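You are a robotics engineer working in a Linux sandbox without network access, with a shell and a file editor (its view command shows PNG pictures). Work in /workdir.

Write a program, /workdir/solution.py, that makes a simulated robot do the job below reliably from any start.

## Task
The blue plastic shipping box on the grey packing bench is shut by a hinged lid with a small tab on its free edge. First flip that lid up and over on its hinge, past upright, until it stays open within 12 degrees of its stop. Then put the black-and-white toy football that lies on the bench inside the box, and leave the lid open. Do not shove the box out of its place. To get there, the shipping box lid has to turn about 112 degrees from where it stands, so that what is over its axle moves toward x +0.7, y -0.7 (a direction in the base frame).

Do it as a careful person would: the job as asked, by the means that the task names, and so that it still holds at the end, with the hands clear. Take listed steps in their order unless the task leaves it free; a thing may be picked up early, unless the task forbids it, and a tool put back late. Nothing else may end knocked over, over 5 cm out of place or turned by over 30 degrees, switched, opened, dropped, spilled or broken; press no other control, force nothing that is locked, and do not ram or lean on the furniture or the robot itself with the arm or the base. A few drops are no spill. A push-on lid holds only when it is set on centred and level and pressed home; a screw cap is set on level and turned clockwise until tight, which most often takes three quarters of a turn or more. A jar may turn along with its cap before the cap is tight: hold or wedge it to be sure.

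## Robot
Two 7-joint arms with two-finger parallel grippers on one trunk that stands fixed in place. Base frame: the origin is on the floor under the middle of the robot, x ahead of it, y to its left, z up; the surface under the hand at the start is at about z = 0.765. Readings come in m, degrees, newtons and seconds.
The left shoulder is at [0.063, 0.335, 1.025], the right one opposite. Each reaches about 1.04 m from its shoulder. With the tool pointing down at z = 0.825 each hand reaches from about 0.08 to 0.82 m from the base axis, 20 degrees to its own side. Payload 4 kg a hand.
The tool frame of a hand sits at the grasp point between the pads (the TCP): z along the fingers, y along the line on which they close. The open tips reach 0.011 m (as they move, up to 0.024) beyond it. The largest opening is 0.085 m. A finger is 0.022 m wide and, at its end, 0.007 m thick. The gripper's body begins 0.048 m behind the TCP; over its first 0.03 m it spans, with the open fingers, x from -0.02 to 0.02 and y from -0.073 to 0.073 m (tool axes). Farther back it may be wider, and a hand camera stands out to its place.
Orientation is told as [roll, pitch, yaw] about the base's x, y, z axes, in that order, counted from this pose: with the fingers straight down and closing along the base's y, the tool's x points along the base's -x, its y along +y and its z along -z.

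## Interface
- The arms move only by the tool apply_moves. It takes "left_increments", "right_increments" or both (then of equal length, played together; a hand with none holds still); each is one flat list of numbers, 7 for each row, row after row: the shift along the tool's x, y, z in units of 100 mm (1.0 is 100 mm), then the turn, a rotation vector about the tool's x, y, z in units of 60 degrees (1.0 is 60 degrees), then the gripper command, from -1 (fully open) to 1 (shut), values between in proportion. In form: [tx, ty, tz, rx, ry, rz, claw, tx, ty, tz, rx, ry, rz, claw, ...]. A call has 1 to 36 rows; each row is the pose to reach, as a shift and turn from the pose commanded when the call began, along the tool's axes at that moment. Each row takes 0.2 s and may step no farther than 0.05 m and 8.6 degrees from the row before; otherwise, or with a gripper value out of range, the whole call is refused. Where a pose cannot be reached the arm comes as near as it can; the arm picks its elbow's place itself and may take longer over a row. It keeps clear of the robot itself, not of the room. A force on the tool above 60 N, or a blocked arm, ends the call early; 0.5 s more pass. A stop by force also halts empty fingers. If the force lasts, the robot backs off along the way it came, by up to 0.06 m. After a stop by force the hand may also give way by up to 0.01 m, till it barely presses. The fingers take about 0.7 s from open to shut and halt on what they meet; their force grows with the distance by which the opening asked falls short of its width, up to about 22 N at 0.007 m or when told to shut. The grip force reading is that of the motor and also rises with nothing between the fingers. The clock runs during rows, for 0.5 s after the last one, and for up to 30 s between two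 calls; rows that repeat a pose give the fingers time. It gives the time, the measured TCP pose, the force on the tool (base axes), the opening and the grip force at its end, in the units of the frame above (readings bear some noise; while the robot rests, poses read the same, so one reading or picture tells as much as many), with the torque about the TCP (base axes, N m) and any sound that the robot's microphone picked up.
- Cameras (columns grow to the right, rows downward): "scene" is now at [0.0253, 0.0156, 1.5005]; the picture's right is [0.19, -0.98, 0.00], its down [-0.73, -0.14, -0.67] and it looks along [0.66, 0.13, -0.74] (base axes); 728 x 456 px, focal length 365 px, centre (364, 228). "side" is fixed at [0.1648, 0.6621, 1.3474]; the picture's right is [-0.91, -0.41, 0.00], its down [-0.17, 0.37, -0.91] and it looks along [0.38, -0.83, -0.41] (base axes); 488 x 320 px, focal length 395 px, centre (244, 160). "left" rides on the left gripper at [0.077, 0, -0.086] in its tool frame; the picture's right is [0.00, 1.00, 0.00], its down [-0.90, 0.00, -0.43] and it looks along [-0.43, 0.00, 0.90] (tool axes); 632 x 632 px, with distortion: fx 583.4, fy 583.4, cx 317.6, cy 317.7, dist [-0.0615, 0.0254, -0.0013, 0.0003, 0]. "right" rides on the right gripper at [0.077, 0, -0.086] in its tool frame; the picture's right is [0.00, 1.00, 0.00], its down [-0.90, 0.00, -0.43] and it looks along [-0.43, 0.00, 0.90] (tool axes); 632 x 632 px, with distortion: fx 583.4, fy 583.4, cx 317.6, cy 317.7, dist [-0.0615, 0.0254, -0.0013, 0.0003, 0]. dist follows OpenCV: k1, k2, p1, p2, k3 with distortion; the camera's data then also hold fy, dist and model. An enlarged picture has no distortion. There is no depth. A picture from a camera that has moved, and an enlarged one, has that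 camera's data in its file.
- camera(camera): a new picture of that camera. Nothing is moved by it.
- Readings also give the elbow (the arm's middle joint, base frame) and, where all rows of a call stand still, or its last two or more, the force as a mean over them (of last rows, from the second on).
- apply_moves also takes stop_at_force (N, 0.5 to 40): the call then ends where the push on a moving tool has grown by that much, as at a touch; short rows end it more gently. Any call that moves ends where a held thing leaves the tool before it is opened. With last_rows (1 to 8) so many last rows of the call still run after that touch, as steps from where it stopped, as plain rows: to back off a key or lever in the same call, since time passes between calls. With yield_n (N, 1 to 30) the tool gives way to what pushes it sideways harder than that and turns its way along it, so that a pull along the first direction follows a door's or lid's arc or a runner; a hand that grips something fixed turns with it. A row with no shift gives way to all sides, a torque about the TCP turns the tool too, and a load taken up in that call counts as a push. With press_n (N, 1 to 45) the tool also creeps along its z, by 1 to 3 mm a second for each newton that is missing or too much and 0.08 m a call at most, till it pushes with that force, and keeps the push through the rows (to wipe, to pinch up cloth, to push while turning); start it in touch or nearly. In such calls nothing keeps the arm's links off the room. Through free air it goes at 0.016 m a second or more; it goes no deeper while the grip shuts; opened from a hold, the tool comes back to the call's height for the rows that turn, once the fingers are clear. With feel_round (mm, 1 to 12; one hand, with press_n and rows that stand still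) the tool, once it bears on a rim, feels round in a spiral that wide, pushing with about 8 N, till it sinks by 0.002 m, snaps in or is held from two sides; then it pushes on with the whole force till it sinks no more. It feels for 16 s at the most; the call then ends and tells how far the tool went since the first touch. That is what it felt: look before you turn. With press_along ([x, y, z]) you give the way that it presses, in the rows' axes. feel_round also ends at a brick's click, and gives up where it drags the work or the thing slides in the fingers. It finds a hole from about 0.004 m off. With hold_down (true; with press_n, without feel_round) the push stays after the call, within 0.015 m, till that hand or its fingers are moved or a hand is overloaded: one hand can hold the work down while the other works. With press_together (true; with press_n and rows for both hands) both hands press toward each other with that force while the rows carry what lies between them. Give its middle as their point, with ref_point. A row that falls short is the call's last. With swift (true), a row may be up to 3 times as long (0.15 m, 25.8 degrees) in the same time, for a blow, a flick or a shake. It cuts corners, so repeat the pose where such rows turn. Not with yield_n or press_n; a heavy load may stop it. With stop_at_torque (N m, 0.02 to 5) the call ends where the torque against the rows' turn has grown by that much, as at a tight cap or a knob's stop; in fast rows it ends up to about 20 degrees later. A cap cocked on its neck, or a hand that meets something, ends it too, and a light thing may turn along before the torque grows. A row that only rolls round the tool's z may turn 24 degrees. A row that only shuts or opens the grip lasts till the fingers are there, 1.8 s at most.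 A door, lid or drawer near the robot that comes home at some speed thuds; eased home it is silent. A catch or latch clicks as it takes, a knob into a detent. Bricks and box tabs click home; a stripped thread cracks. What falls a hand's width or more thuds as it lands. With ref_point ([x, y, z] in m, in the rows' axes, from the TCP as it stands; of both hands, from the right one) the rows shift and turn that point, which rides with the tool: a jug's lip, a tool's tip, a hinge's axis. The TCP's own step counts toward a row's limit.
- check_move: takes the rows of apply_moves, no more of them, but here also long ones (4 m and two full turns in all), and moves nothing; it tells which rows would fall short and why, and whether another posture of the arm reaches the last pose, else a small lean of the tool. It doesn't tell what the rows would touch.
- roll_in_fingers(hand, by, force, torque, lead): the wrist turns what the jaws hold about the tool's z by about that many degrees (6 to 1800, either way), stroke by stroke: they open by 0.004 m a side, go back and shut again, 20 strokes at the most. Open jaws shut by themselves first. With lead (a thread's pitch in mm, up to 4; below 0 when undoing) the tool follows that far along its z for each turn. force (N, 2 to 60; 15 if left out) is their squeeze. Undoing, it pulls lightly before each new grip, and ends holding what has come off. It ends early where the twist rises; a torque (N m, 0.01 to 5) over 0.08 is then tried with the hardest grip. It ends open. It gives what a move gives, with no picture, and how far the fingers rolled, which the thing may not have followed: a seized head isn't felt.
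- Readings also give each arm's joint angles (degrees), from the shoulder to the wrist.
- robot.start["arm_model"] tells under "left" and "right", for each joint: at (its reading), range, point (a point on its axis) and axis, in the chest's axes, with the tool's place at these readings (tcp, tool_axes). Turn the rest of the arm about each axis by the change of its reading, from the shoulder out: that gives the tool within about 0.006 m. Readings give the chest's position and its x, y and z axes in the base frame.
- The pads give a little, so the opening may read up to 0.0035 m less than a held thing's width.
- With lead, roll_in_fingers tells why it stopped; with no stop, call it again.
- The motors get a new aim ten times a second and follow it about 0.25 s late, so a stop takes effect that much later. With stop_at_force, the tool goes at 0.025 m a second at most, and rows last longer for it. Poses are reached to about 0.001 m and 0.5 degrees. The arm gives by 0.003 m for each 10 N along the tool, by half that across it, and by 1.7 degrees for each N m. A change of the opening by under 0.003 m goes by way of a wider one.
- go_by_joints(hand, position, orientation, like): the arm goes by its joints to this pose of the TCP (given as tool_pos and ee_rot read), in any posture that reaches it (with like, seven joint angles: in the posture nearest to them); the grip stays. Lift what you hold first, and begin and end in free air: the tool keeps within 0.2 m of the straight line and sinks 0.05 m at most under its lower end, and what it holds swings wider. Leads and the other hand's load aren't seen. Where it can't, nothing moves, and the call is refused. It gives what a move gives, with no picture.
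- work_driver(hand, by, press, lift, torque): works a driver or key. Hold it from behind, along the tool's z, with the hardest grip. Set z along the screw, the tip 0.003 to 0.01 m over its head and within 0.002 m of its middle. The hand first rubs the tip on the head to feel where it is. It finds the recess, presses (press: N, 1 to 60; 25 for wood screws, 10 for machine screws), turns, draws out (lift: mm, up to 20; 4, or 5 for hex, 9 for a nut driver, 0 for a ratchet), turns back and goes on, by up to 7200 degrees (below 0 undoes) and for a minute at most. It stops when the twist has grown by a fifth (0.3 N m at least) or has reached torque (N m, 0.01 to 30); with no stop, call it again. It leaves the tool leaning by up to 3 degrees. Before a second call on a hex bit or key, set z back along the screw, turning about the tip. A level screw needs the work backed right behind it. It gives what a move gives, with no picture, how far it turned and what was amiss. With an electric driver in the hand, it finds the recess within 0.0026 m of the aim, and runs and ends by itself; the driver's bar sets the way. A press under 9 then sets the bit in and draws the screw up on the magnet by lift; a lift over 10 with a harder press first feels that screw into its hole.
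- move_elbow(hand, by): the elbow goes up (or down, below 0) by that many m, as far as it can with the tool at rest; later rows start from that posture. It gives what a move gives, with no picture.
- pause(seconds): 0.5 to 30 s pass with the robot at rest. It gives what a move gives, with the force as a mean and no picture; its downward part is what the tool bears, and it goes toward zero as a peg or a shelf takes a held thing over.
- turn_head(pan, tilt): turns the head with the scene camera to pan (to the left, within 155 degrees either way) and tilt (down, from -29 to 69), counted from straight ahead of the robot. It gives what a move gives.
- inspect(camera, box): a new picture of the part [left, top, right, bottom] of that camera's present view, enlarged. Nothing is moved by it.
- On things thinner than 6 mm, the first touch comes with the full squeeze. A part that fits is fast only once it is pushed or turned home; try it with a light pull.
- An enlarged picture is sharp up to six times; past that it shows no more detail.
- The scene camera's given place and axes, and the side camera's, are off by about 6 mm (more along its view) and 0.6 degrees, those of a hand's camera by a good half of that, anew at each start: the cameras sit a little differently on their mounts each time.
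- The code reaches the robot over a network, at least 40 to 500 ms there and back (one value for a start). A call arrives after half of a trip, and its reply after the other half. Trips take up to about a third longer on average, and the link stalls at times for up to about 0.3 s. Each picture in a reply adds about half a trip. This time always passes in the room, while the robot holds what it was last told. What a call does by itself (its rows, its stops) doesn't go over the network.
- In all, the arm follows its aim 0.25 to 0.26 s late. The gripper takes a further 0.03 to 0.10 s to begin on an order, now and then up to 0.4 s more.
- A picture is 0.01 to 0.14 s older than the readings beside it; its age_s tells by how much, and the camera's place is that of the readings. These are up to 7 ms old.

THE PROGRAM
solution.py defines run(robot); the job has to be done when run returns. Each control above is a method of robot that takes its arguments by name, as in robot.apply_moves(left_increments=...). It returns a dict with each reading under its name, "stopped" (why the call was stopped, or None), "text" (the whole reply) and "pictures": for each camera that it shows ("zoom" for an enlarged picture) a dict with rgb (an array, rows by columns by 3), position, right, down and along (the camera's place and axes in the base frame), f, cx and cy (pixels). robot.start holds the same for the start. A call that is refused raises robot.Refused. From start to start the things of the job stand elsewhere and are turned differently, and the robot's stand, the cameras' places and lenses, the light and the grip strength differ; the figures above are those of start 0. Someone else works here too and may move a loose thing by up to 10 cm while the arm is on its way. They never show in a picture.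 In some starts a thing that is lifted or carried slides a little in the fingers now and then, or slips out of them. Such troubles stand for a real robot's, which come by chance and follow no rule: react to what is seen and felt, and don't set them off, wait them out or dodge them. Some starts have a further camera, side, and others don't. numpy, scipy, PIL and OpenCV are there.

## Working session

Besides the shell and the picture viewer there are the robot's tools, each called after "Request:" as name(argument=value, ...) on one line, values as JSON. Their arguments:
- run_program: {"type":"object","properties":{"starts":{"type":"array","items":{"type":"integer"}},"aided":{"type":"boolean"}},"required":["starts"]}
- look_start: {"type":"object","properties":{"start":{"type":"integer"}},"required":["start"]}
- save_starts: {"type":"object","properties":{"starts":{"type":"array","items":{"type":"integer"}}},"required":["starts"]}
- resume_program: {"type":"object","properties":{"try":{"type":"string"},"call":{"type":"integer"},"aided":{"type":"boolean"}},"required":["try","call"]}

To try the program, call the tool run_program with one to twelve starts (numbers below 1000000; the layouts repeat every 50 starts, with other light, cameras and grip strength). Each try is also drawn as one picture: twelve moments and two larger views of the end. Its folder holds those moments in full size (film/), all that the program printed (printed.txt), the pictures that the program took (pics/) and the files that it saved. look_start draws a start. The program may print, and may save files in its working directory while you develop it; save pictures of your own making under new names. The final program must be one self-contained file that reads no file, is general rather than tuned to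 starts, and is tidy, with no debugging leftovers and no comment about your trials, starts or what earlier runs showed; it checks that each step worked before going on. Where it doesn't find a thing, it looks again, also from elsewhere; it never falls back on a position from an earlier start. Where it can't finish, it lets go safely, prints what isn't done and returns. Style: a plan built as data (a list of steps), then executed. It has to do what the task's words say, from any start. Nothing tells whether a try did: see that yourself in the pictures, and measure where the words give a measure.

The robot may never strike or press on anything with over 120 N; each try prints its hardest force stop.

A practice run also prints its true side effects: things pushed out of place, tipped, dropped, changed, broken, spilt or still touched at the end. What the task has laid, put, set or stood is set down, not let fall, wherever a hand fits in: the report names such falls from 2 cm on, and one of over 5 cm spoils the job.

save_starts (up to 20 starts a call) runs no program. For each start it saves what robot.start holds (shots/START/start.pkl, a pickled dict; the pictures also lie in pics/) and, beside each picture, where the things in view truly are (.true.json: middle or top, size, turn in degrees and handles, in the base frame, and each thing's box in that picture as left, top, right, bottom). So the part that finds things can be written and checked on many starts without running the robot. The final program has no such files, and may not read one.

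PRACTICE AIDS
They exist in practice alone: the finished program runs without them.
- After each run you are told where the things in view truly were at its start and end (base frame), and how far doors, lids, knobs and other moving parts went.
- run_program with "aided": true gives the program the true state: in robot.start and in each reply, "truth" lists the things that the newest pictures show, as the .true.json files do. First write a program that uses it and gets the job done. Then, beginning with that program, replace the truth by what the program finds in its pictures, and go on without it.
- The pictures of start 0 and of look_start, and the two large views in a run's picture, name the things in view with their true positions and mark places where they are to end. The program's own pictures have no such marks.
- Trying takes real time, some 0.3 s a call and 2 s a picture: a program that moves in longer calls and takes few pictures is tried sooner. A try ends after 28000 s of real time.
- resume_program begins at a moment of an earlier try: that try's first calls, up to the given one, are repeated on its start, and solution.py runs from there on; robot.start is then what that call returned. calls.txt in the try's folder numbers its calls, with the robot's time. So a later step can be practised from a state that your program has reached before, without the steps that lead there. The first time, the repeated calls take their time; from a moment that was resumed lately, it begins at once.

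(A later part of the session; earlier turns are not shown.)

```bash
cd /workdir; ls; ls dev; cat dev/build.sh; cat dev/part1.py
```

```text
dev
pics
runs
shots
solution.py
start0
base.py
build.sh
chroma.py
counter
dbg.py
fake.py
fing.py
grip.py
lay.py
ld.py
m1.png
m2.png
meas.py
mont.py
ov.py
part1.py
part2.py
reach.py
sol.py
summ.py
t10.py
t11.py
t2.py
t3.py
t4.py
t5.py
t6.py
t7.py
t8.py
t9.py
t_cal.py
t_scene.py
vis0.py
#!/bin/bash
cd /workdir
cat dev/part1.py dev/part2.py > dev/sol.py
if [ "$1" = final ]; then cp dev/sol.py solution.py; else cat dev/sol.py dev/dbg.py > solution.py; fi
python3 -c "import ast;ast.parse(open('solution.py').read())" && wc -l dev/sol.py
"""Open the hinged lid of the blue shipping box, then put the toy football inside."""
from collections import Counter
from dataclasses import dataclass, replace
from functools import cached_property, partial
from itertools import chain, islice, product
from typing import Callable

import cv2
import numpy as np
from scipy.ndimage import map_coordinates
from scipy.spatial.transform import Rotation

# Lengths are in metres and angles in degrees.
UP = np.array([0.0, 0.0, 1.0])
BENCH_Z = 0.765
BENCH_AREA = ((0.20, 1.00), (-0.70, 0.70))
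BALL_RADIUS = 0.0275

# The box's axes: along its hinge, toward its tab, up; the origin is under its middle.
# The lid's axes: along the hinge, from the hinge to the tab, out of its top.
BOX_HALF = (0.100, 0.075)
BOX_HEIGHT = 0.085
WALL = 0.004
HINGE = np.array([0.0, -0.079, 0.087])
LID_EDGE, TAB_END, TAB_HALF = 0.154, 0.172, 0.030
LID_UNDER, LID_TOP = -0.001, 0.003
LID_PLATE = ((-BOX_HALF[0], 0.006, LID_UNDER), (BOX_HALF[0], LID_EDGE, LID_TOP))
LID_TAB = ((-TAB_HALF, LID_EDGE, LID_UNDER), (TAB_HALF, TAB_END, LID_TOP))
KNUCKLES = [((x - 0.015, -0.003, -0.003), (x + 0.015, 0.003, 0.003)) for x in (-0.06, 0.06)]
LID_STOP = 112.0
BOX_OVER_BENCH = np.array([0.52, 0.22])  # log(blue / red) and log(blue / green)

BOX_MATCH, BALL_MATCH = 0.5, 0.7  # least scores that count as found

FULL_OPENING = 0.085
PAD_HALF, PAD_THICK, PAD_LENGTH, RUBBER = 0.011, 0.007, 0.0375, 0.0013
FINGERS_DOWN = np.diag([-1.0, 1.0, -1.0])
CAMERA_PLACE, CAMERA_AXIS = np.array([0.077, 0.0, -0.086]), np.array([-0.43, 0.0, 0.903])
UPPER_ARM, FOREARM, WRIST_TO_TCP, LINK_RADIUS = 0.4208, 0.3143, 0.3095, 0.044

CLUTTER_TOP = 0.885  # the other things on the bench stay below this height
TAB_OPENING = 2 * TAB_HALF - 0.002  # a light pinch, so that the tab can pivot between the pads
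BALL_OPENING, RELEASE_OPENING = 0.075, 0.067  # round the ball, without touching it
LID_RAISED, LID_STANDS, LID_PUSHED, LID_OPEN = 86.0, 70.0, 111.0, 105.0
TOUCH_FORCE = 5.0
TRIES = 6  # of one step


# ---------------------------------------------------------------- geometry

def unit(v):
    return v / np.linalg.norm(v, axis=-1, keepdims=True)


def turn(axis, degrees):
    return Rotation.from_rotvec(np.asarray(axis, float) * degrees, degrees=True).as_matrix()


def corners(low, high):
    return np.array(list(product(*zip(low, high))))


def grid_over(area, step, z):
    return np.array(list(product(*(np.arange(low, high, step) for low, high in area), [z])))


def wrap(degrees):
    return (degrees + 180) % 360 - 180


def heading(v):
    return np.degrees(np.arctan2(v[1], v[0]))


def level(degrees):
    """The horizontal unit vector with this heading."""
    return turn(UP, degrees)[:, 0]


def tip_reach(opening):
    """How far the fingertips reach beyond the TCP; they swing on links as they close."""
    return np.sqrt(0.0572 ** 2 - (opening / 2 - 0.0053) ** 2) - 0.0325


@dataclass(frozen=True, eq=False)
class Pose:
    p: np.ndarray
    R: np.ndarray

    def world(self, points):
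        return np.asarray(points) @ self.R.T + self.p

    def local(self, points):
        return (np.asarray(points) - self.p) @ self.R

    def moved(self, shift):
        return Pose(self.p + shift, self.R)

    def back(self, distance):
        return self.moved(-distance * self.R[:, 2])


@dataclass(frozen=True)
class Box:
    x: float
    y: float
    yaw: float
    lid: float

    @property
    def frame(self):
        return Pose(np.array([self.x, self.y, BENCH_Z]), turn(UP, self.yaw))

    @property
    def lid_frame(self):
        frame = self.frame
        return Pose(frame.world(HINGE), frame.R @ turn((1, 0, 0), self.lid))

    def nudged(self, step):
        """Changed by a step in x, y, yaw and lid angle, of which a unit moves an edge by about 1 mm."""
        return Box(*(np.array([self.x, self.y, self.yaw, self.lid]) + step * np.array([0.001, 0.001, 0.5, 0.4])))

    def convex_parts(self):
        (a, b), c = BOX_HALF, 0.004
        body = np.vstack([corners((-a, c - b, 0), (a, b - c, BOX_HEIGHT)),
                          corners((c - a, -b, 0), (a - c, b, BOX_HEIGHT))])
        lid = self.lid_frame
        return [self.frame.world(body)] + [lid.world(corners(*part))
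                                           for part in (LID_PLATE, LID_TAB, *KNUCKLES)]

    @cached_property
    def surface(self):
        """Points all over the walls, the lid and the tab."""
        (a, b), span = BOX_HALF, np.linspace(-1, 1, 17)
        ring = [(a * s, b * side) for s in span for side in (1, -1)] + [(a * side, b * s) for s in span for side in (1, -1)]
        walls = [(x, y, z) for x, y in ring for z in (0.03, 0.06, BOX_HEIGHT)]
        plate = list(product(a * span, np.linspace(0, LID_EDGE, 11), [0]))
        tab = list(product(TAB_HALF * span[::4], [TAB_END], [0]))
        return np.vstack([self.frame.world(walls), self.lid_frame.world(plate + tab)])

    def distance(self, point):
        return np.hypot(point[0] - self.x, point[1] - self.y)

    def holds(self, ball):
        return all(np.abs(self.frame.local(ball)[:2]) < BOX_HALF)


# ---------------------------------------------------------------- pictures

class View:
    """An undistorted picture with its camera and, for a hand camera, the fingers masked out."""

    def __init__(self, picture, tool=None, opening=None):
        self.K = np.array([[picture["f"], 0, picture["cx"] - 0.5],
                           [0, picture.get("fy", picture["f"]), picture["cy"] - 0.5], [0, 0, 1]])
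        rgb = np.ascontiguousarray(picture["rgb"])
        if picture.get("dist") is not None:
            rgb = cv2.undistort(rgb, self.K, np.asarray(picture["dist"], float))
        self.rgb = rgb.astype(np.float32)
        self.grey = self.rgb.mean(axis=2)
        axes = np.column_stack([picture[name] for name in ("right", "down", "along")])
        self.camera = Pose(np.array(picture["position"], float), axes)
        self.tool, self.opening = tool, opening
        red, green, blue = np.log(cv2.GaussianBlur(self.rgb, (0, 0), 0.8) + 4).transpose(2, 0, 1)
        self.chroma = np.dstack([blue - red, blue - green])
        self.clear = np.ones(self.grey.shape, np.uint8)
        self.blue = None

    def project(self, points):
        q = self.camera.local(points) @ self.K.T
        return q[..., :2] / np.maximum(q[..., 2:], 0.01)

    def on_plane(self, pixel, z):
        ray = self.camera.R @ np.linalg.solve(self.K, [*pixel, 1.0])
        return self.camera.p + ray * (z - self.camera.p[2]) / min(ray[2], -1e-3)

    def pixels_per_metre(self, point):
        return self.K[0, 0] / max(self.camera.local(point)[2], 0.05)

    def sample(self, image, points, outside=0.0):
        uv = self.project(points)
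        return map_coordinates(image, [uv[..., 1], uv[..., 0]], order=1, cval=outside)

    def silhouette(self, parts):
        mask = np.zeros(self.grey.shape, np.uint8)
        for part in parts:
            hull = cv2.convexHull(np.round(self.project(part) * 16).astype(np.int32))
            cv2.fillConvexPoly(mask, hull, 1, cv2.LINE_8, 4)
        return mask

    def mark_blue(self, box=None):
        """Mark the box's colour: that seen where the box is expected, else the bench's plus blue."""
        inside = self.chroma[self.silhouette(box.convex_parts()) * self.clear > 0] if box else ()
        if len(inside) > 100:
            colour = np.median(inside[inside[:, 0] >= np.median(inside[:, 0])], axis=0)
        else:
            bench = grid_over(BENCH_AREA, 0.02, BENCH_Z)
            colour = BOX_OVER_BENCH + [np.nanmedian(self.sample(channel, bench, np.nan))
                                       for channel in self.chroma.transpose(2, 0, 1)]
        self.blue = np.clip((self.chroma - colour + (0.33, 0.26)) / (0.14, 0.10), 0, 1).prod(axis=2)
        return self

    def correct(self, mount_error, hand):
        """Apply the hand camera's mounting error and mask what these blocks of the hand hide."""
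        self.camera = self.camera.moved(self.tool.R @ mount_error)
        self.clear = 1 - self.silhouette([self.tool.world(corners(low - 0.001, high + 0.001) * (1, side, 1))
                                          for (low, high), side in product(hand, (1, -1))])
        return self


def measure_mount_error(view):
    """The hand camera's offset (tool axes) that lays the dark pads' outlines onto the picture."""
    tip = tip_reach(view.opening)
    near, far = tip - 0.006, tip - PAD_LENGTH + 0.010
    along = np.linspace(0, 1, 14)[:, None]
    points, outward = [], []
    for side in (1, -1):
        face, backing = side * view.opening / 2, side * (view.opening / 2 + RUBBER)
        for a, b, out in (((-0.006, face, tip), (0.006, face, tip), (0, 0, 0.0008)),
                          ((-PAD_HALF, face, near), (-PAD_HALF, face, far), (-0.001, 0, 0)),
                          ((PAD_HALF, backing, near), (PAD_HALF, backing, far), (0, side * 0.0006, 0))):
            points.append(a + along * np.subtract(b, a))
            outward.append(np.tile(out, (len(along), 1)))
    points, outward = np.vstack(points), np.vstack(outward)
    shade = np.log(cv2.GaussianBlur(view.grey, (0, 0), 1.0) + 8)
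    best, contrast = np.zeros(3), 0.0
    for step, count in ((0.0007, 17), (0.0002, 4)):
        offsets = best + step * np.array(list(product(range(-count, count + 1), repeat=3)))
        seen = points - offsets[:, None]
        rises = (view.sample(shade, view.tool.world(seen + outward), np.nan)
                 - view.sample(shade, view.tool.world(seen - outward), np.nan))
        scores = np.nan_to_num(np.tanh(rises / 0.8)).mean(axis=1)
        best, contrast = offsets[scores.argmax()], scores.max()
    return best, contrast


def outline_offsets(view, box, reach):
    """Points on the box's outline: how far outside each the blue ends (pixels), how it moves
    outward with x, y, yaw and lid angle, and how sharp such an edge is."""
    parts = box.convex_parts()
    shape = view.silhouette(parts)
    blends, normals, weights, first = [], [], [], 0
    vertices = np.vstack(parts)
    for part in parts:
        pixels = view.project(part)
        hull = cv2.convexHull(pixels.astype(np.float32), returnPoints=False).ravel()
        for i, j in zip(hull, np.roll(hull, -1)):
            count = int(np.linalg.norm(part[j] - part[i]) / 0.003)
            along = pixels[j] - pixels[i]
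            normal = np.array([along[1], -along[0]]) / (np.linalg.norm(along) + 1e-9)
            for t in (np.arange(count) + 0.5) / max(count, 1):
                blends.append((first + i, first + j, t))
                normals.append(normal)
                weights.append(0.15 if min(part[i, 2], part[j, 2]) < BENCH_Z + 0.01 else 1.0)
        first += len(part)
    i, j, t = np.transpose(blends)
    i, j, normals = i.astype(int), j.astype(int), np.array(normals)

    def outline(of):
        v = np.vstack(of.convex_parts())
        return view.project(v[i] + t[:, None] * (v[j] - v[i]))

    def profile(image, pixels, steps):
        uv = pixels[:, None] + normals[:, None] * steps[:, None]
        return map_coordinates(image, [uv[..., 1], uv[..., 0]], order=1, output=float)

    pixels, scale = outline(box), view.pixels_per_metre(vertices.mean(axis=0))
    half = max(3, round(reach * scale))
    steps = np.arange(-half, half + 1.0)
    usable = (profile(shape, pixels, np.array([2.0]))[:, 0] < 0.5) & (profile(view.clear, pixels, steps).min(axis=1) > 0.9)
    offsets = (profile(view.blue, pixels, steps) - profile(shape, pixels, steps)).sum(axis=1) + 0.5
    slopes = np.column_stack([((outline(box.nudged(step)) - pixels) * normals).sum(axis=1)
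                              for step in np.eye(4)])
    return offsets[usable] / scale, slopes[usable] / scale, np.array(weights)[usable] * (scale / 2000) ** 2


def fit_box(views, box, lid_free=False, reaches=(0.02, 0.02, 0.012, 0.012, 0.007, 0.007, 0.004, 0.004, 0.004)):
    """The box near a guess whose outline best follows the edge of the blue in the views."""
    free = 4 if lid_free else 3
    for reach in reaches:
        offsets, slopes, weights = map(np.concatenate, zip(*(outline_offsets(v, box, reach) for v in views)))
        if len(offsets) < 10:
            break
        slopes, step = slopes[:, :free], np.zeros(free)
        for _ in range(4):
            w = weights / weights.mean() / (1 + ((offsets - slopes @ step) / (0.3 * reach)) ** 2)
            step = np.linalg.solve((slopes.T * w) @ slopes + 1e-6 * np.eye(free), (slopes.T * w) @ offsets)
        box = box.nudged(np.append(step, 0)[:4])
    return box


def agreement(view, box, slack):
    """The share of the box's visible outline at which the blue ends within the slack."""
    offsets, _, weights = outline_offsets(view, box, 2.5 * slack)
    return np.average(np.abs(offsets) < slack, weights=weights) if len(offsets) >= 10 else 0.0


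def overlap(view, box, patch):
    """Intersection over union of the box's visible silhouette and a patch of the picture."""
    shape = view.silhouette(box.convex_parts()) & view.clear
    return np.count_nonzero(shape & patch) / max(np.count_nonzero(shape | patch), 1)


def mismatch(view, box):
    """The share of the picture that is blue well outside the box's silhouette, or not blue well inside."""
    shape, band = view.silhouette(box.convex_parts()), np.ones((41, 41))
    wrong = np.where(view.blue > 0.5, 1 - cv2.dilate(shape, band), cv2.erode(shape, band))
    return wrong[view.clear > 0].mean()


def on_bench(point):
    return all(low < value < high for value, (low, high) in zip(point, BENCH_AREA))


def middle_of(view, mask):
    """The point at half the box's height that lies behind the middle of a mask."""
    m = cv2.moments(mask, binaryImage=True)
    return view.on_plane(np.array([m["m10"], m["m01"]]) / max(m["m00"], 1), BENCH_Z + BOX_HEIGHT / 2)


def laid_on(view, patch, yaw, lid):
    """The box with this yaw and lid angle whose visible silhouette is centred on the patch."""
    target = place = middle_of(view, patch)
    for _ in range(2):
        shape = view.silhouette(Box(*place[:2], yaw, lid).convex_parts()) & view.clear
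        place = place + np.clip(target - middle_of(view, shape), -0.1, 0.1)
    return Box(*place[:2], yaw, lid)


def search_box(view, lids, expected=None):
    """The box that best explains a blue patch, with its lid near one of these angles, or None."""
    blue = (view.mark_blue(expected).blue > 0.5).astype(np.uint8) & view.clear
    _, labels, stats, _ = cv2.connectedComponentsWithStats(cv2.morphologyEx(blue, cv2.MORPH_OPEN, np.ones((3, 3))))
    sectors = [expected.yaw + np.arange(-40, 41, 20)] if expected else np.arange(0, 360, 20).reshape(2, -1)
    best, best_score = None, BOX_MATCH
    for label in np.flatnonzero(stats[1:, cv2.CC_STAT_AREA] > 500) + 1:
        patch = (labels == label).astype(np.uint8)
        middle = middle_of(view, patch)
        if not on_bench(middle) or patch.sum() / view.pixels_per_metre(middle) ** 2 < 0.012:
            continue
        for yaws, lid in product(sectors, lids):
            guess = max((laid_on(view, patch, yaw, lid) for yaw in yaws), key=lambda b: overlap(view, b, patch))
            box = fit_box([view], guess, lid_free=lid > 0)
            score = agreement(view, box, 0.005) * overlap(view, box, patch)
            if score > best_score and (lid == 0 or 30 < box.lid < LID_STOP + 8):
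                best, best_score = box, score
    return best


def football_templates(count=1200):
    """Surface normals on the near side of the ball, and its pattern there in many orientations."""
    k = np.arange(160) + 0.5
    polar, around = np.radians(70) * np.sqrt(k / len(k)), k * np.pi * (3 - np.sqrt(5))
    normals = np.column_stack([np.sin(polar) * np.cos(around), np.sin(polar) * np.sin(around), np.cos(polar)])
    g = (1 + np.sqrt(5)) / 2
    symmetry = lambda v: unit(np.array([np.roll(np.multiply(v, (1, s, t)), r)
                                        for s in (1, -1) for t in (1, -1) for r in range(3)]))
    pentagons = symmetry((0, 1, g))
    hexagons = np.vstack([symmetry((0, g, 1 / g)), unit(corners((-1, -1, -1), (1, 1, 1)))])
    turned = np.einsum("rij,nj->rni", Rotation.random(count, random_state=0).as_matrix(), normals)
    whiteness = (turned @ hexagons.T).max(axis=2) * 1.0265 - (turned @ pentagons.T).max(axis=2)
    patterns = np.tanh(whiteness / 0.04)
    return normals, unit(patterns - patterns.mean(axis=1, keepdims=True)).astype(np.float32)


BALL_NORMALS, BALL_PATTERNS = football_templates()


def ball_match(view, grey, centres):
    """How well a football at each of these centres explains the picture (1 is perfect)."""
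    toward = unit(view.camera.p - centres)
    across = unit(np.cross(view.camera.R[:, 1], toward))
    axes = np.stack([across, np.cross(toward, across), toward], axis=1)
    values = view.sample(grey, centres[:, None] + BALL_RADIUS * BALL_NORMALS @ axes, outside=np.nan)
    mean, spread = values.mean(axis=1), values.std(axis=1)
    bold = spread > 0.2 * mean + 4
    scores = np.zeros(len(centres))
    scores[bold] = (unit(values[bold] - mean[bold, None]) @ BALL_PATTERNS.T).max(axis=1)
    return scores


def find_ball(view, area, z):
    """The centre of the football at height z within an (x, y) area, or None."""
    (x0, x1), (y0, y1) = area
    grid = np.array(list(product(np.arange(x0, x1, 0.005), np.arange(y0, y1, 0.005), [z])))
    blur = 0.0018 * view.pixels_per_metre(grid.mean(axis=0))
    grey = cv2.GaussianBlur(view.grey, (0, 0), max(0.4, blur - 0.4))
    scores = np.concatenate([ball_match(view, grey, part) for part in np.array_split(grid, 20)])
    steps = 0.001 * np.arange(-4, 5)
    fine = (grid[np.argsort(-scores)[:12], None] + np.array(list(product(steps, steps, [0])))).reshape(-1, 3)
    scores = ball_match(view, grey, fine)
    return fine[scores.argmax()] if scores.max() > BALL_MATCH else None
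```

```bash
cd /workdir; cat dev/part2.py; cat dev/dbg.py
```

```text
# ---------------------------------------------------------------- the hand's poses and the room it needs

def hand_axes(lean, yaw):
    """Fingers down, turned by yaw, then with the wrist leaning along a level vector of that many degrees."""
    return turn(np.cross(UP, lean), 1) @ turn(UP, yaw) @ FINGERS_DOWN


def lean_and_yaw(R):
    back = -R[:, 2]
    lean = level(heading(back)) * np.degrees(np.arccos(np.clip(back[2], -1, 1)))
    return lean, heading((turn(np.cross(UP, lean), -1) @ R @ FINGERS_DOWN)[:, 0])


def glide(start, goal, vias=(), swing=None, step=0.04):
    """Poses from start through the via points to goal, a row apart; swing is the change of yaw."""
    (lean, yaw), (end_lean, end_yaw) = lean_and_yaw(start.R), lean_and_yaw(goal.R)
    swing = wrap(end_yaw - yaw) if swing is None else swing
    points = np.array([start.p, *vias, goal.p])
    covered = np.append(0, np.cumsum(np.linalg.norm(np.diff(points, axis=0), axis=1) + 1e-9))
    count = int(max(covered[-1] / step, (np.linalg.norm(end_lean - lean) + abs(swing)) / 7.5)) + 1
    return [Pose(np.array([np.interp(f * covered[-1], covered, axis) for axis in points.T]),
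                 hand_axes(lean + f * (end_lean - lean), yaw + f * swing))
            for f in np.arange(1, count + 1) / count]


def hand_blocks(opening, with_ball=False):
    """One half of the hand as blocks (low and high corner, tool axes), from the fingertip back."""
    tip, inner = tip_reach(opening), opening / 2
    ball = [((-BALL_RADIUS, 0, -BALL_RADIUS), (BALL_RADIUS,) * 3)] if with_ball else []
    return np.array([*ball,
                     ((-PAD_HALF, inner, tip - PAD_LENGTH), (PAD_HALF, inner + PAD_THICK, tip)),
                     ((-0.010, inner, tip - 0.045), (0.010, inner + 0.014, tip - 0.008)),
                     ((-0.020, inner, -0.048), (0.020, inner + 0.033, tip - PAD_LENGTH)),
                     ((-0.020, 0, -0.095), (0.020, 0.062 + 0.14 * opening, -0.048)),
                     ((-0.036, 0, -0.170), (0.036, 0.036, -0.078)),
                     ((-0.054, 0, -0.122), (0.097, 0.018, -0.084)),
                     ((0, 0, -0.170), (0.080, 0.042, -0.140))])


def gap(pose, blocks, points):
    """The least distance between points and the blocks of a hand at this pose."""
    local = pose.local(points)[:, None]
    local[..., 1] = np.abs(local[..., 1])
    outside = np.maximum(blocks[:, 0] - local, local - blocks[:, 1]).clip(min=0)
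    return np.sqrt((outside ** 2).sum(axis=2).min())


def gap_to_line(start, end, points):
    line = end - start
    along = np.clip((points - start) @ line / (line @ line), 0, 1)[:, None]
    return np.linalg.norm(points - start - along * line, axis=1).min()


def lowest(pose, blocks):
    """The height of the lowest corner of a hand at this pose."""
    up = pose.R[2] * (1, -np.sign(pose.R[2, 1]), 1)
    return pose.p[2] + (blocks * up).min(axis=1).sum(axis=1).min()


def looking_at(point, distance, R):
    return Pose(point - R @ (CAMERA_AXIS * distance + CAMERA_PLACE), R)


def pushing(box, lid, R, spot):
    """The hand with its shut fingers against the underside of the lid at this angle, their tips at a
    spot of it. Fingers that lean across the lid touch its edge instead."""
    frame = replace(box, lid=lid).lid_frame
    pose = Pose(frame.world((*spot, 0)), R).back(tip_reach(0))
    edges = [np.linspace((x, y, low[2]), (x, y, high[2]), 20) for low, high in hand_blocks(0)[:2]
             for x, y in product((low[0], high[0]), (high[1], -high[1]))]
    x, y, z = frame.local(pose.world(np.vstack(edges))).T
    under_lid = y < np.where(np.abs(x) < TAB_HALF, TAB_END, LID_EDGE)
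    return pose.moved((LID_UNDER - z[under_lid].max()) * frame.R[:, 2])


@dataclass(frozen=True)
class TabHold:
    """A way to raise the lid by its tab. With no skew, the fingers pinch both ends of the tab; leaning
    along the hinge by skew, they are shut and hook under one end. The hand tilts toward the box's
    front by tilt, and by rise more as the lid goes up. Its camera is on that side (1) or the hinge's (-1)."""
    tilt: float
    rise: float
    skew: float = 0.0
    camera_side: int = -1

    def pose(self, box, lid):
        progress = lid / LID_RAISED
        tilted = box.frame.R @ turn((1, 0, 0), -self.tilt - self.rise * progress)
        R = tilted @ turn((0, 1, 0), self.skew) @ turn(UP, -90 * self.camera_side) @ FINGERS_DOWN
        if self.skew:
            spot = (np.sign(self.skew) * (TAB_HALF - 0.012), TAB_END - np.interp(lid, (10, 40), (0.002, 0.012)))
            return pushing(box, lid, R, spot).moved(-0.004 * UP * (1 - progress))
        # The arc shrinks a little, which keeps the box pressed to the bench.
        pivot = replace(box, lid=lid).lid_frame.world((0, TAB_END - 0.005 - 0.002 * progress, 0.001))
        outward = 0.006 * min(1, 1 - (self.tilt + self.rise / 2) / 45)
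        return Pose(pivot + outward * tilted[:, 1], R).back(tip_reach(2 * TAB_HALF) - 0.005)

    @property
    def awkwardness(self):
        return abs(self.tilt - 5) / 2 + self.rise / 2 + (50 + abs(abs(self.skew) - 45) if self.skew else 0)


TAB_HOLDS = ([TabHold(tilt, rise) for tilt, rise in product((-20, -10, 0, 10, 20), (0, 15, 30))]
             + [TabHold(tilt, rise, camera_side=1) for tilt, rise in product((-45, -35, -25), (0, 15, 30))]
             + [TabHold(*hook) for hook in product((15, 25), (0, 15, 30, 45), (-55, -45, -35, 35, 45, 55))])


# ---------------------------------------------------------------- an arm

class Failed(Exception):
    """A step did not work."""


class Arm:
    def __init__(self, robot, name):
        self.robot, self.name = robot, name
        self.side = 1 if name == "left" else -1
        self.shoulder = np.array([0.063, 0.335 * self.side, 1.025])
        self.rest = Pose(np.array([0.30, 0.66 * self.side, 1.12]), hand_axes(np.zeros(3), -126 * self.side))
        self.read(robot.start)
        self.aim, self.width = self.pose, FULL_OPENING  # as commanded
        self.mount_error, self.mount_contrast = np.zeros(3), 0.0
        self.way_out = []  # poses back to free air, the last one first

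    def read(self, reply):
        tool_pos, ee_rot, self.opening, self.joints = (
            reply[f"{self.name}_{reading}"] for reading in ("tool_pos", "ee_rot", "opening", "joint angles"))
        self.pose = Pose(np.array(tool_pos), Rotation.from_euler("xyz", ee_rot, degrees=True).as_matrix() @ FINGERS_DOWN)

    @property
    def has_ball(self):
        return self.width < 2 * BALL_RADIUS - 0.008 and abs(self.opening - 2 * BALL_RADIUS) < 0.007

    def wrist_and_elbow(self, pose):
        wrist = pose.back(WRIST_TO_TCP).p
        span = np.linalg.norm(wrist - self.shoulder)
        along = (wrist - self.shoulder) / span
        foot = min((UPPER_ARM ** 2 - FOREARM ** 2 + span ** 2) / (2 * span), UPPER_ARM)
        return wrist, self.shoulder + foot * along + np.sqrt(UPPER_ARM ** 2 - foot ** 2) * unit(UP - along * along[2])

    def reach_margin(self, pose):
        """How far within the arm's reach and its wrist's bend the pose lies, and how far forward the elbow."""
        wrist, elbow = self.wrist_and_elbow(pose)
        span = np.linalg.norm(wrist - self.shoulder)
        bend = np.degrees(np.arccos(np.clip(unit(wrist - elbow) @ pose.R[:, 2], -1, 1)))
        forward = (elbow - self.shoulder) @ level(heading(wrist - self.shoulder))
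        return min(0.728 - span, span - 0.28, 0.003 * (116 - bend), 0.02 + 0.3 * forward)

    def roll_at(self, pose):
        """About where the last joint stands at this pose, and the change of yaw that leads there."""
        orbit = wrap(heading(pose.back(WRIST_TO_TCP).p - self.shoulder)
                     - heading(self.aim.back(WRIST_TO_TCP).p - self.shoulder))
        swing = lean_and_yaw(pose.R)[1] - lean_and_yaw(self.aim.R)[1]
        roll = wrap(self.joints[6] + self.side * (orbit - swing))
        return roll, orbit - self.side * (roll - self.joints[6])

    def orientations(self, point, leans, asides=(0,), roll_step=30):
        """The hand leaning toward the shoulder, or aside of that, and rolled in steps from where its
        camera is on the side away from the shoulder."""
        inward = heading(self.shoulder - point)
        for lean, aside, roll in product(leans, asides, range(-150, 151, roll_step)):
            if lean or not aside:
                yield lean, roll, hand_axes(lean * level(inward + aside), inward + roll)

    def clearance(self, pose, blocks, points):
        """The least distance from the points to the hand's blocks, the wrist and the forearm."""
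        wrist, elbow = self.wrist_and_elbow(pose)
        return min(gap(pose, blocks, points),
                   *(gap_to_line(wrist, end, points) - LINK_RADIUS for end in (pose.back(0.15).p, elbow)))

    def rows(self, poses):
        rows = [[*self.aim.local(pose.p) / 0.1,
                 *Rotation.from_matrix(self.aim.R.T @ pose.R).as_rotvec(degrees=True) / 60,
                 1 - 2 * self.width / FULL_OPENING] for pose in poses]
        return {f"{self.name}_increments": np.ravel(rows).tolist()}

    def can_follow(self, route, work):
        samples = route[::-(len(route) // 28 + 1)][::-1] + work
        return f"{self.name} hand would fall short" not in self.robot.check_move(**self.rows(samples))

    def follow(self, poses, **stops):
        """Move through the poses; tell whether the hand came to the last one with nothing stopping it."""
        for first in range(0, len(poses), 36):
            part = poses[first:first + 36]
            reply = self.robot.apply_moves(**self.rows(part), **stops)
            self.read(reply)
            if reply["stopped"] or np.linalg.norm(self.pose.p - part[-1].p) > 0.008:
                self.aim = self.pose
                return False
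            self.aim = part[-1]
        return True

    def feel_way_to(self, goal):
        if not self.follow(glide(self.aim, goal, step=0.01), stop_at_force=TOUCH_FORCE):
            raise Failed("the hand met something on its way")

    def grip(self, width):
        if width != self.width:
            self.width = width
            self.follow([self.aim] * 4)

    def back_out(self):
        while self.way_out:
            self.follow(glide(self.aim, self.way_out.pop(), step=0.02))

    def settle_at_rest(self):
        """Take the resting pose by the joints, with the elbow up and every joint far from its limits."""
        orientation = Rotation.from_matrix(self.rest.R @ FINGERS_DOWN).as_euler("xyz", degrees=True)
        self.read(self.robot.go_by_joints(hand=self.name, position=self.rest.p.tolist(), orientation=orientation.tolist(),
                                          like=[-54, 12, 0, 77, 0, 91, 0]))
        self.aim = self.pose

    def look(self):
        view = View(self.robot.camera(camera=self.name)["pictures"][self.name], self.pose, self.opening)
        if self.mount_contrast < 0.65 and self.opening > FULL_OPENING - 0.002:
            error, contrast = measure_mount_error(view)
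            if contrast > max(self.mount_contrast, 0.5):
                self.mount_error, self.mount_contrast = error, contrast
        return view.correct(self.mount_error, hand_blocks(self.opening, self.has_ball)[:-4])


@dataclass
class Option:
    """One way to do something: its poses, of which the first is in free air, and what goes with them."""
    cost: float
    arm: Arm
    poses: list
    is_safe: Callable = lambda: True
    detail: object = None


# ---------------------------------------------------------------- the job

class Job:
    def __init__(self, robot):
        self.robot = robot
        self.arms = [Arm(robot, "left"), Arm(robot, "right")]
        self.arm = self.arms[0]  # the one at work
        self.box = self.ball = None  # as last seen
        self.lid_angles = (0,)  # near which the lid may stand
        self.hold = None  # of the tab
        self.spot = None  # the hand's pose for setting the ball down
        self.ball_was_set = False

    # ---- getting about

    def has_way(self, arm, start, goal, opening, room):
        """Whether the arm keeps this much room from the box all the way from start to goal."""
        blocks = hand_blocks(opening)
        return not self.box or all(arm.clearance(pose, blocks, self.box.surface) > room
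                                   for pose in [goal] + glide(goal, start, step=0.02))

    def route(self, arm, goal):
        """The shortest of some ways through free air to the goal, or None."""
        blocks, ends = hand_blocks(arm.opening, arm.has_ball), (arm.aim, goal)
        box = self.box.surface if self.box else np.zeros((1, 3))
        room = min(0.035, *(0.8 * arm.clearance(end, blocks, box) for end in ends))
        floor = min(CLUTTER_TOP, *(lowest(end, blocks) - 0.005 for end in ends))
        slack = min(0.0, *(arm.reach_margin(end) - 0.01 for end in ends))
        shifts = [r * level(h) + z * UP for r, z in ((0.1, 0), (0.2, 0), (0.3, 0), (0.1, 0.1), (0.1, 0.2))
                  for h in range(0, 360, 45)] + [z * UP for z in (0.06, 0.12, 0.2)]
        detours = [[]] + [vias for d in shifts for vias in ([arm.aim.p + d], [goal.p + d], [arm.aim.p + d, goal.p + d])]

        def effort(vias):
            return np.linalg.norm(np.diff([arm.aim.p, *vias, goal.p], axis=0) * (1, 1, 2), axis=1).sum()

        for vias in sorted(detours, key=effort):
            poses = glide(arm.aim, goal, vias, arm.roll_at(goal)[1], step=0.025 if arm.has_ball else 0.04)
            if all(arm.reach_margin(pose) > slack and lowest(pose, blocks) > floor
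                   and arm.clearance(pose, blocks, box) >= room for pose in poses):
                return poses
        return None

    def ranked(self, options):
        """The options that are within reach and safe, best first."""
        def cost(option):
            margin = min(map(option.arm.reach_margin, option.poses))
            if margin < 0:
                return np.inf
            roll, swing = option.arm.roll_at(option.poses[0])
            return (option.cost + 1500 * max(0, 0.04 - margin) + 2 * max(0, abs(roll) - 135) + abs(swing) / 20
                    + 10 * (option.arm is not self.arm))

        costs = sorted(((cost(option), option) for option in options), key=lambda pair: pair[0])
        return (option for cost, option in costs if cost < np.inf and option.is_safe())

    def go(self, options, purpose):
        """Bring a hand to the first pose of the best option that its arm can follow to the end."""
        for option in islice(self.ranked(options), 25):
            arm = option.arm
            if arm is not self.arm:
                self.park(self.arm)
                self.arm = arm
            route = self.route(arm, option.poses[0])
            if route and arm.can_follow(route, option.poses[1:]):
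                if not arm.follow(route):
                    raise Failed(f"the hand was stopped on its way to {purpose}")
                return option
        raise Failed(f"no arm can get to {purpose}")
< truncated lines 302-342 >
...or view in self.survey():
            box = search_box(view, self.lid_angles)
            if box:
                self.box, self.ball = box, find_ball(view, BENCH_AREA, BENCH_Z + BALL_RADIUS)
                return
        raise Failed("the box is not to be seen")

    def measure_box(self):
        view = self.look_down_on(self.box.frame.world((0, 0, 0.13 if self.box.lid else BOX_HEIGHT)), 0.40)
        box = search_box(view, self.lid_angles, self.box)
        if not box:
            raise Failed("the box is not where it was")
        self.box = box

    def take_tab(self):
        def is_safe(arm, hold):
            behind_fingers = hand_blocks(0 if hold.skew else 2 * TAB_HALF)[2:]
            return all(arm.clearance(hold.pose(self.box, lid), behind_fingers, replace(self.box, lid=lid).surface) > 0.004
                       for lid in np.linspace(0, LID_RAISED, 5))

        def options():
            for arm, hold in product(self.arms, TAB_HOLDS):
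                arc = [hold.pose(self.box, lid) for lid in np.linspace(0, LID_RAISED, 4)]
                yield Option(hold.awkwardness, arm, [arc[0].back(0.10)] + arc, partial(is_safe, arm, hold), hold)

        self.hold = hold = self.go(options(), "the tab").detail
        arm, views = self.arm, []
        arm.way_out = [arm.aim]
        for stand_off, tolerance in ((0.04, 0.015), (0.0, 0.005), (None, 0.005)):
            view = arm.look().mark_blue(self.box)
            box = fit_box([view], self.box)
            if mismatch(view, box) > 0.02 or np.linalg.norm(hold.pose(box, 0).p - hold.pose(self.box, 0).p) > tolerance:
                raise Failed("the box has been moved")
            views.append(view)
            self.box = fit_box(views, box, reaches=(0.004, 0.004))
            if stand_off is not None:
                arm.grip(0.0 if hold.skew else FULL_OPENING)
                arm.feel_way_to(hold.pose(self.box, 0).back(stand_off))
        if not hold.skew:
            arm.grip(2 * TAB_HALF + 0.006)
            arm.grip(TAB_OPENING)

    def has_tab(self):
        return bool(self.hold.skew) or self.arm.opening > TAB_OPENING + 0.001

    def raise_lid(self):
        arm, self.lid_angles = self.arm, (0, 80, 105)
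        arc = [self.hold.pose(self.box, lid) for lid in np.linspace(0, LID_RAISED, 36)]
        if not arm.follow(arc, stop_at_force=3 * TOUCH_FORCE):
            reached = np.argmin([np.linalg.norm(pose.p - arm.pose.p) for pose in arc])
            arm.way_out += arc[:reached:3] if self.has_tab() else []
            raise Failed("the lid did not come along")
        self.box = replace(self.box, lid=LID_RAISED)
        clear = arc[-4] if self.hold.skew else arc[-1]
        arm.way_out = [clear.moved(0.05 * UP), clear]
        self.let_go()

    def lid_stands(self):
        return self.box.lid > LID_STANDS

    def push_lid(self):
        box = self.box
        angles = np.linspace(min(box.lid, 100) - 12, LID_PUSHED, 16)

        def is_safe(arm, poses):
            return (self.has_way(arm, *poses[:2], 0, 0.012)
                    and arm.clearance(poses[2], hand_blocks(0)[2:], replace(box, lid=LID_PUSHED).surface) > 0.006)

        def options():
            normal = replace(box, lid=LID_STOP).lid_frame.R[:, 2]
            for arm, spot in product(self.arms, ((0, LID_EDGE), (-0.065, 0.138), (0.065, 0.138))):
                for lean, _, R in arm.orientations(box.lid_frame.p, (0, 15, 30, 45, 60, 70), (0, -40, 40)):
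                    first, last = (pushing(box, lid, R, spot) for lid in angles[[0, -1]])
                    poses = [first.moved(0.07 * UP), first, last]
                    cost = lean / 2 + 10 * bool(spot[0]) + 40 * (R[:, 2] @ normal < 0.2)
                    yield Option(cost, arm, poses, partial(is_safe, arm, poses), (R, spot))

        option = self.go(options(), "the raised lid")
        arm = self.arm
        arm.grip(0.0)
        arm.way_out = option.poses[:1]
        arm.feel_way_to(option.poses[1])
        arm.way_out = option.poses[:2]
        arm.follow([pushing(box, lid, *option.detail) for lid in angles], stop_at_force=TOUCH_FORCE)
        self.box = replace(box, lid=LID_PUSHED)
        self.let_go()

    def lid_is_open(self):
        return self.box.lid > LID_OPEN

    # ---- the ball

    def ball_near(self, view, point, spread):
        area = [(value - spread, value + spread) for value in point[:2]]
        return find_ball(view, area, BENCH_Z + BALL_RADIUS + WALL * self.box.holds(point))

    def locate_ball(self):
        sightings = (find_ball(view, BENCH_AREA, BENCH_Z + BALL_RADIUS) for view in self.survey())
        for guess in chain([self.ball], sightings):
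            if guess is not None:
                self.ball = self.ball_near(self.look_down_on(guess, 0.36, past_box=True), guess, 0.17)
                if self.ball is not None:
                    return
        raise Failed("the football is not to be seen")

    def ball_is_set_inside(self):
        return self.ball_was_set and self.box.holds(self.ball)

    def ways_down(self, arm, spots, floor):
        """Ways to set the ball on a floor. A leaning hand ends higher if a finger would meet that first."""
        for spot, cost in spots:
            for lean, _, R in arm.orientations(spot, (0, 10, 20, 25, 30, 35, 45), (0, -40, 40), 15):
                pose = Pose(np.append(spot[:2], floor + BALL_RADIUS), R).back(0.002)
                fall = max(0.0, floor + 0.002 - lowest(pose, hand_blocks(2 * BALL_RADIUS)))
                across = abs(R[:, 1] @ self.box.frame.R[:, 1])
                for rise in (UP, R[:, 2] / R[2, 2]) if fall < 0.015 else ():
                    poses = [pose.moved(fall * UP + 0.105 * rise), pose.moved(fall * UP)]
                    yield Option(cost + lean / 2 + 3000 * fall + 20 * across, arm, poses,
                                 partial(self.has_way, arm, *poses, RELEASE_OPENING, 0.010))

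    def ways_into_box(self, arm):
        spots = [(self.box.frame.world((x, y, 0)), 200 * abs(x)) for x, y in product((0, -0.03, 0.03), (0.01, 0.03))]
        return self.ways_down(arm, spots, BENCH_Z + WALL)

    def ways_onto_bench(self, arm):
        """Down where the ball came from or, better, nearer to the box, where the other arm gets at it."""
        spots = [(self.ball + share * (self.box.frame.p - self.ball), 1000 - 300 * share) for share in (0, 0.2, 0.4, 0.6)]
        return self.ways_down(arm, [spots[0]] + [spot for spot in spots[1:] if self.box.distance(spot[0]) > 0.22], BENCH_Z)

    def grasp_ball(self):
        def options():
            for arm in self.arms:
                detour = 0 if next(self.ranked(self.ways_into_box(arm)), None) else 200
                for lean, roll, R in arm.orientations(self.ball, (0, 10, 20, 30, 45), range(-90, 91, 30), 15):
                    pose = Pose(self.ball, R).back(0.002)
                    poses = [pose.back(0.125 / -R[2, 2]), pose]
                    if lowest(pose, hand_blocks(2 * BALL_RADIUS)) > self.ball[2] - BALL_RADIUS + 0.004:
                        yield Option(abs(lean - 20) / 2 + abs(roll) / 4 + detour, arm, poses,
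                                     partial(self.has_way, arm, *poses, BALL_OPENING, 0.012))

        arm = self.go(options(), "the football").arm
        arm.way_out, self.ball_was_set = [arm.aim], False
        for stand_off, tolerance in ((0.055, 0.02), (0.0, 0.005), (None, 0.005)):
            ball = self.ball_near(arm.look(), self.ball, 0.03)
            if ball is None or np.linalg.norm(ball - self.ball) > tolerance:
                raise Failed("the football has been moved")
            self.ball = ball
            if stand_off is not None:
                arm.grip(BALL_OPENING)
                arm.feel_way_to(Pose(ball, arm.aim.R).back(stand_off + 0.002))
        arm.grip(2 * BALL_RADIUS - 0.010)

    def has_ball(self):
        return self.arm.has_ball

    def carry_ball(self):
        arm = self.arm
        arm.back_out()
        if arm.has_ball:
            self.spot = self.go(chain(self.ways_into_box(arm), self.ways_onto_bench(arm)), "the box").poses[-1]
            if self.box.holds(self.spot.p) and mismatch(arm.look().mark_blue(self.box), self.box) > 0.04:
                raise Failed("the box has been moved")

    def set_ball_down(self):
        arm = self.arm
        arm.way_out = [arm.aim]
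        if arm.follow(glide(arm.aim, self.spot.moved(0.005 * UP), step=0.01), stop_at_force=TOUCH_FORCE):
            arm.follow(glide(arm.aim, self.spot.moved(-0.005 * UP), step=0.001), stop_at_force=3.0)
        if not arm.has_ball or arm.pose.p[2] > self.spot.p[2] + 0.015:
            raise Failed("the football did not come down to rest in the fingers")
        self.ball, self.ball_was_set = arm.pose.p, True
        arm.grip(RELEASE_OPENING)
        self.let_go()

    # ---- letting go

    def let_go(self):
        """Loosen the fingers from the tab or a resting ball, and take the hand back to free air."""
        if self.arm.width:
            self.arm.grip(max(self.arm.width, RELEASE_OPENING + 0.003))
        self.arm.back_out()
        self.arm.grip(FULL_OPENING)

    def recover(self):
        """Ease down whatever the hand still holds, and get clear."""
        arm = self.arm
        if arm.has_ball:
            arm.back_out()
            self.spot = self.go(self.ways_onto_bench(arm), "a place for the football").poses[-1]
            self.set_ball_down()
        while len(arm.way_out) > 1:
            arm.follow(glide(arm.aim, arm.way_out.pop(), step=0.02))
        self.let_go()


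@dataclass(frozen=True)
class Step:
    name: str
    do: Callable
    worked: Callable = lambda job: True  # beyond the checks within do, which raise Failed
    else_from: str = "measure the box"
    needless: Callable = lambda job: False


PLAN = [
    Step("find the box", Job.find_box, else_from="find the box"),
    Step("measure the box", Job.measure_box, else_from="find the box"),
    Step("take hold of the tab", Job.take_tab, Job.has_tab, needless=Job.lid_stands),
    Step("raise the lid", Job.raise_lid, needless=Job.lid_stands),
    Step("see the lid stand", Job.measure_box, Job.lid_stands, needless=Job.lid_is_open),
    Step("push the lid to its stop", Job.push_lid, needless=Job.lid_is_open),
    Step("see the lid stay open", Job.measure_box, Job.lid_is_open),
    Step("find the football", Job.locate_ball, else_from="find the football"),
    Step("grasp the football", Job.grasp_ball, Job.has_ball, "find the football", Job.ball_is_set_inside),
    Step("carry the football to the box", Job.carry_ball, Job.has_ball, needless=Job.ball_is_set_inside),
    Step("set the football down", Job.set_ball_down, needless=Job.ball_is_set_inside),
    Step("see the lid still open", Job.measure_box, Job.lid_is_open),
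    Step("see the football lie inside", Job.locate_ball, Job.ball_is_set_inside, "find the football"),
    Step("take the hands away", Job.park_both, else_from="take the hands away"),
]


def run(robot):
    job, failures, names, index = Job(robot), Counter(), [step.name for step in PLAN], 0
    while index < len(PLAN):
        step = PLAN[index]
        try:
            if not step.needless(job):
                step.do(job)
                if not step.worked(job):
                    raise Failed("the check after it failed")
            index += 1
        except (Failed, robot.Refused) as reason:
            print(f"Could not {step.name}: {reason}.")
            failures[step.name] += 1
            try:
                job.recover()
            except (Failed, robot.Refused) as reason:
                print(f"Could not get clear: {reason}.")
            if failures[step.name] >= TRIES:
                print("Not done: " + ", ".join(names[index:]) + ".")
                return
            index = names.index(step.else_from)
    print("Done: the lid is open and the football lies in the box.")


# ---- development logging
import time as _time, builtins as _b
_log=open('log.txt','w')
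def _p(*a): _b.print(*a,file=_log,flush=True)
def print(*a): _p(*a); _b.print(*a)
def _fmt(b): return None if b is None else f"Box({b.x:.4f},{b.y:.4f},{wrap(b.yaw):.1f},lid {b.lid:.1f})"
_state={'truth':None,'t':0}
def _true():
    T=_state['truth']
    if not T: return ''
    s=''
    if 'shipping box' in T and 'shipping box lid' in T:
        c=T['shipping box']['centre']; l=T['shipping box lid']; d=np.subtract(c,l['pivot'])
        s+=f" TRUE box({c[0]:.3f},{c[1]:.3f},{wrap(heading(np.cross(l['axis'],UP))-90)%180:.1f},lid {l['now']})"
    if 'toy football' in T: s+=f" ball {T['toy football']['centre']}"
    return s
class _Spy:
    def __init__(s,r): s._r=r; s.start=r.start; s.Refused=r.Refused; s.n=0
    def __getattr__(s,name):
        f=getattr(s._r,name)
        def g(**kw):
            r=f(**kw); s.n+=1
            for h in ('left','right'):
                if h+'_opening' in r: _state[h]=r[h+'_opening']
            _state['t']=r.get('time_s',_state['t'])
            if r.get('truth'):
                t=r['truth']; _state['truth']={x['name']:x for x in (t if isinstance(t,list) else t['things'])}
            if name=='check_move':
                k=[x for x in r if 'fall short' in x]
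                if k: _p('    check_move:',str(r[k[0]])[:160])
            if name=='go_by_joints': _p(f"    #{s.n} t={r['time_s']} joints {kw['hand']} -> {r[kw['hand']+'_tool_pos']} J {r[kw['hand']+'_joint angles']} {r['stopped']}")
            if name=='apply_moves':
                h='left' if 'left_increments' in kw else 'right'
                _p(f"    #{s.n} t={r['time_s']} {h} {len(kw[h+'_increments'])//7} rows -> {np.round(r[h+'_tool_pos'],4).tolist()} rpy {r[h+'_ee_rot']} open {r[h+'_opening']} grip {r[h+'_grip_force']} F {r[h+'_wrist_force']} J {np.round(r[h+'_joint angles']).astype(int).tolist()}", ('STOP '+str(r['stopped'])) if r['stopped'] else '', ('SOUND '+r['text'][r['text'].find('sound'):][:80]) if 'sound' in r['text'] else '')
            if name=='camera':
                import pickle
                pickle.dump({**r,'opening':_state.get(kw['camera'],0.085)},open(f'cam{s.n:03d}.pkl','wb')); _p(f"    #{s.n} camera {kw['camera']}"+_true())
            return r
        return g
def _wrap_step(st):
    def do(job):
        _p(f"== {st.name} t={_state['t']}"); t=_time.process_time()
        try: st.do(job)
        finally: _p(f"   box {_fmt(job.box)} ball {None if job.ball is None else np.round(job.ball,4)} cpu {_time.process_time()-t:.1f}")
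    return replace(st,do=do)
PLAN=[_wrap_step(s) for s in PLAN]
_go=Job.go
def _go2(self,options,purpose):
    o=_go(self,options,purpose)
    l,y=lean_and_yaw(o.poses[0].R)
    _p(f"    went to {purpose}: {o.arm.name} cost {o.cost:.0f} lean {np.linalg.norm(l):.0f} margin {min(map(o.arm.reach_margin,o.poses)):.3f}",o.detail if isinstance(o.detail,TabHold) else '')
    return o
Job.go=_go2
def mismatch(view,box,_m=mismatch):
    m=_m(view,box); _p(f"    fit {_fmt(box)} mismatch {m:.4f}"); return m
_run=run
def run(robot): _run(_Spy(robot))
```

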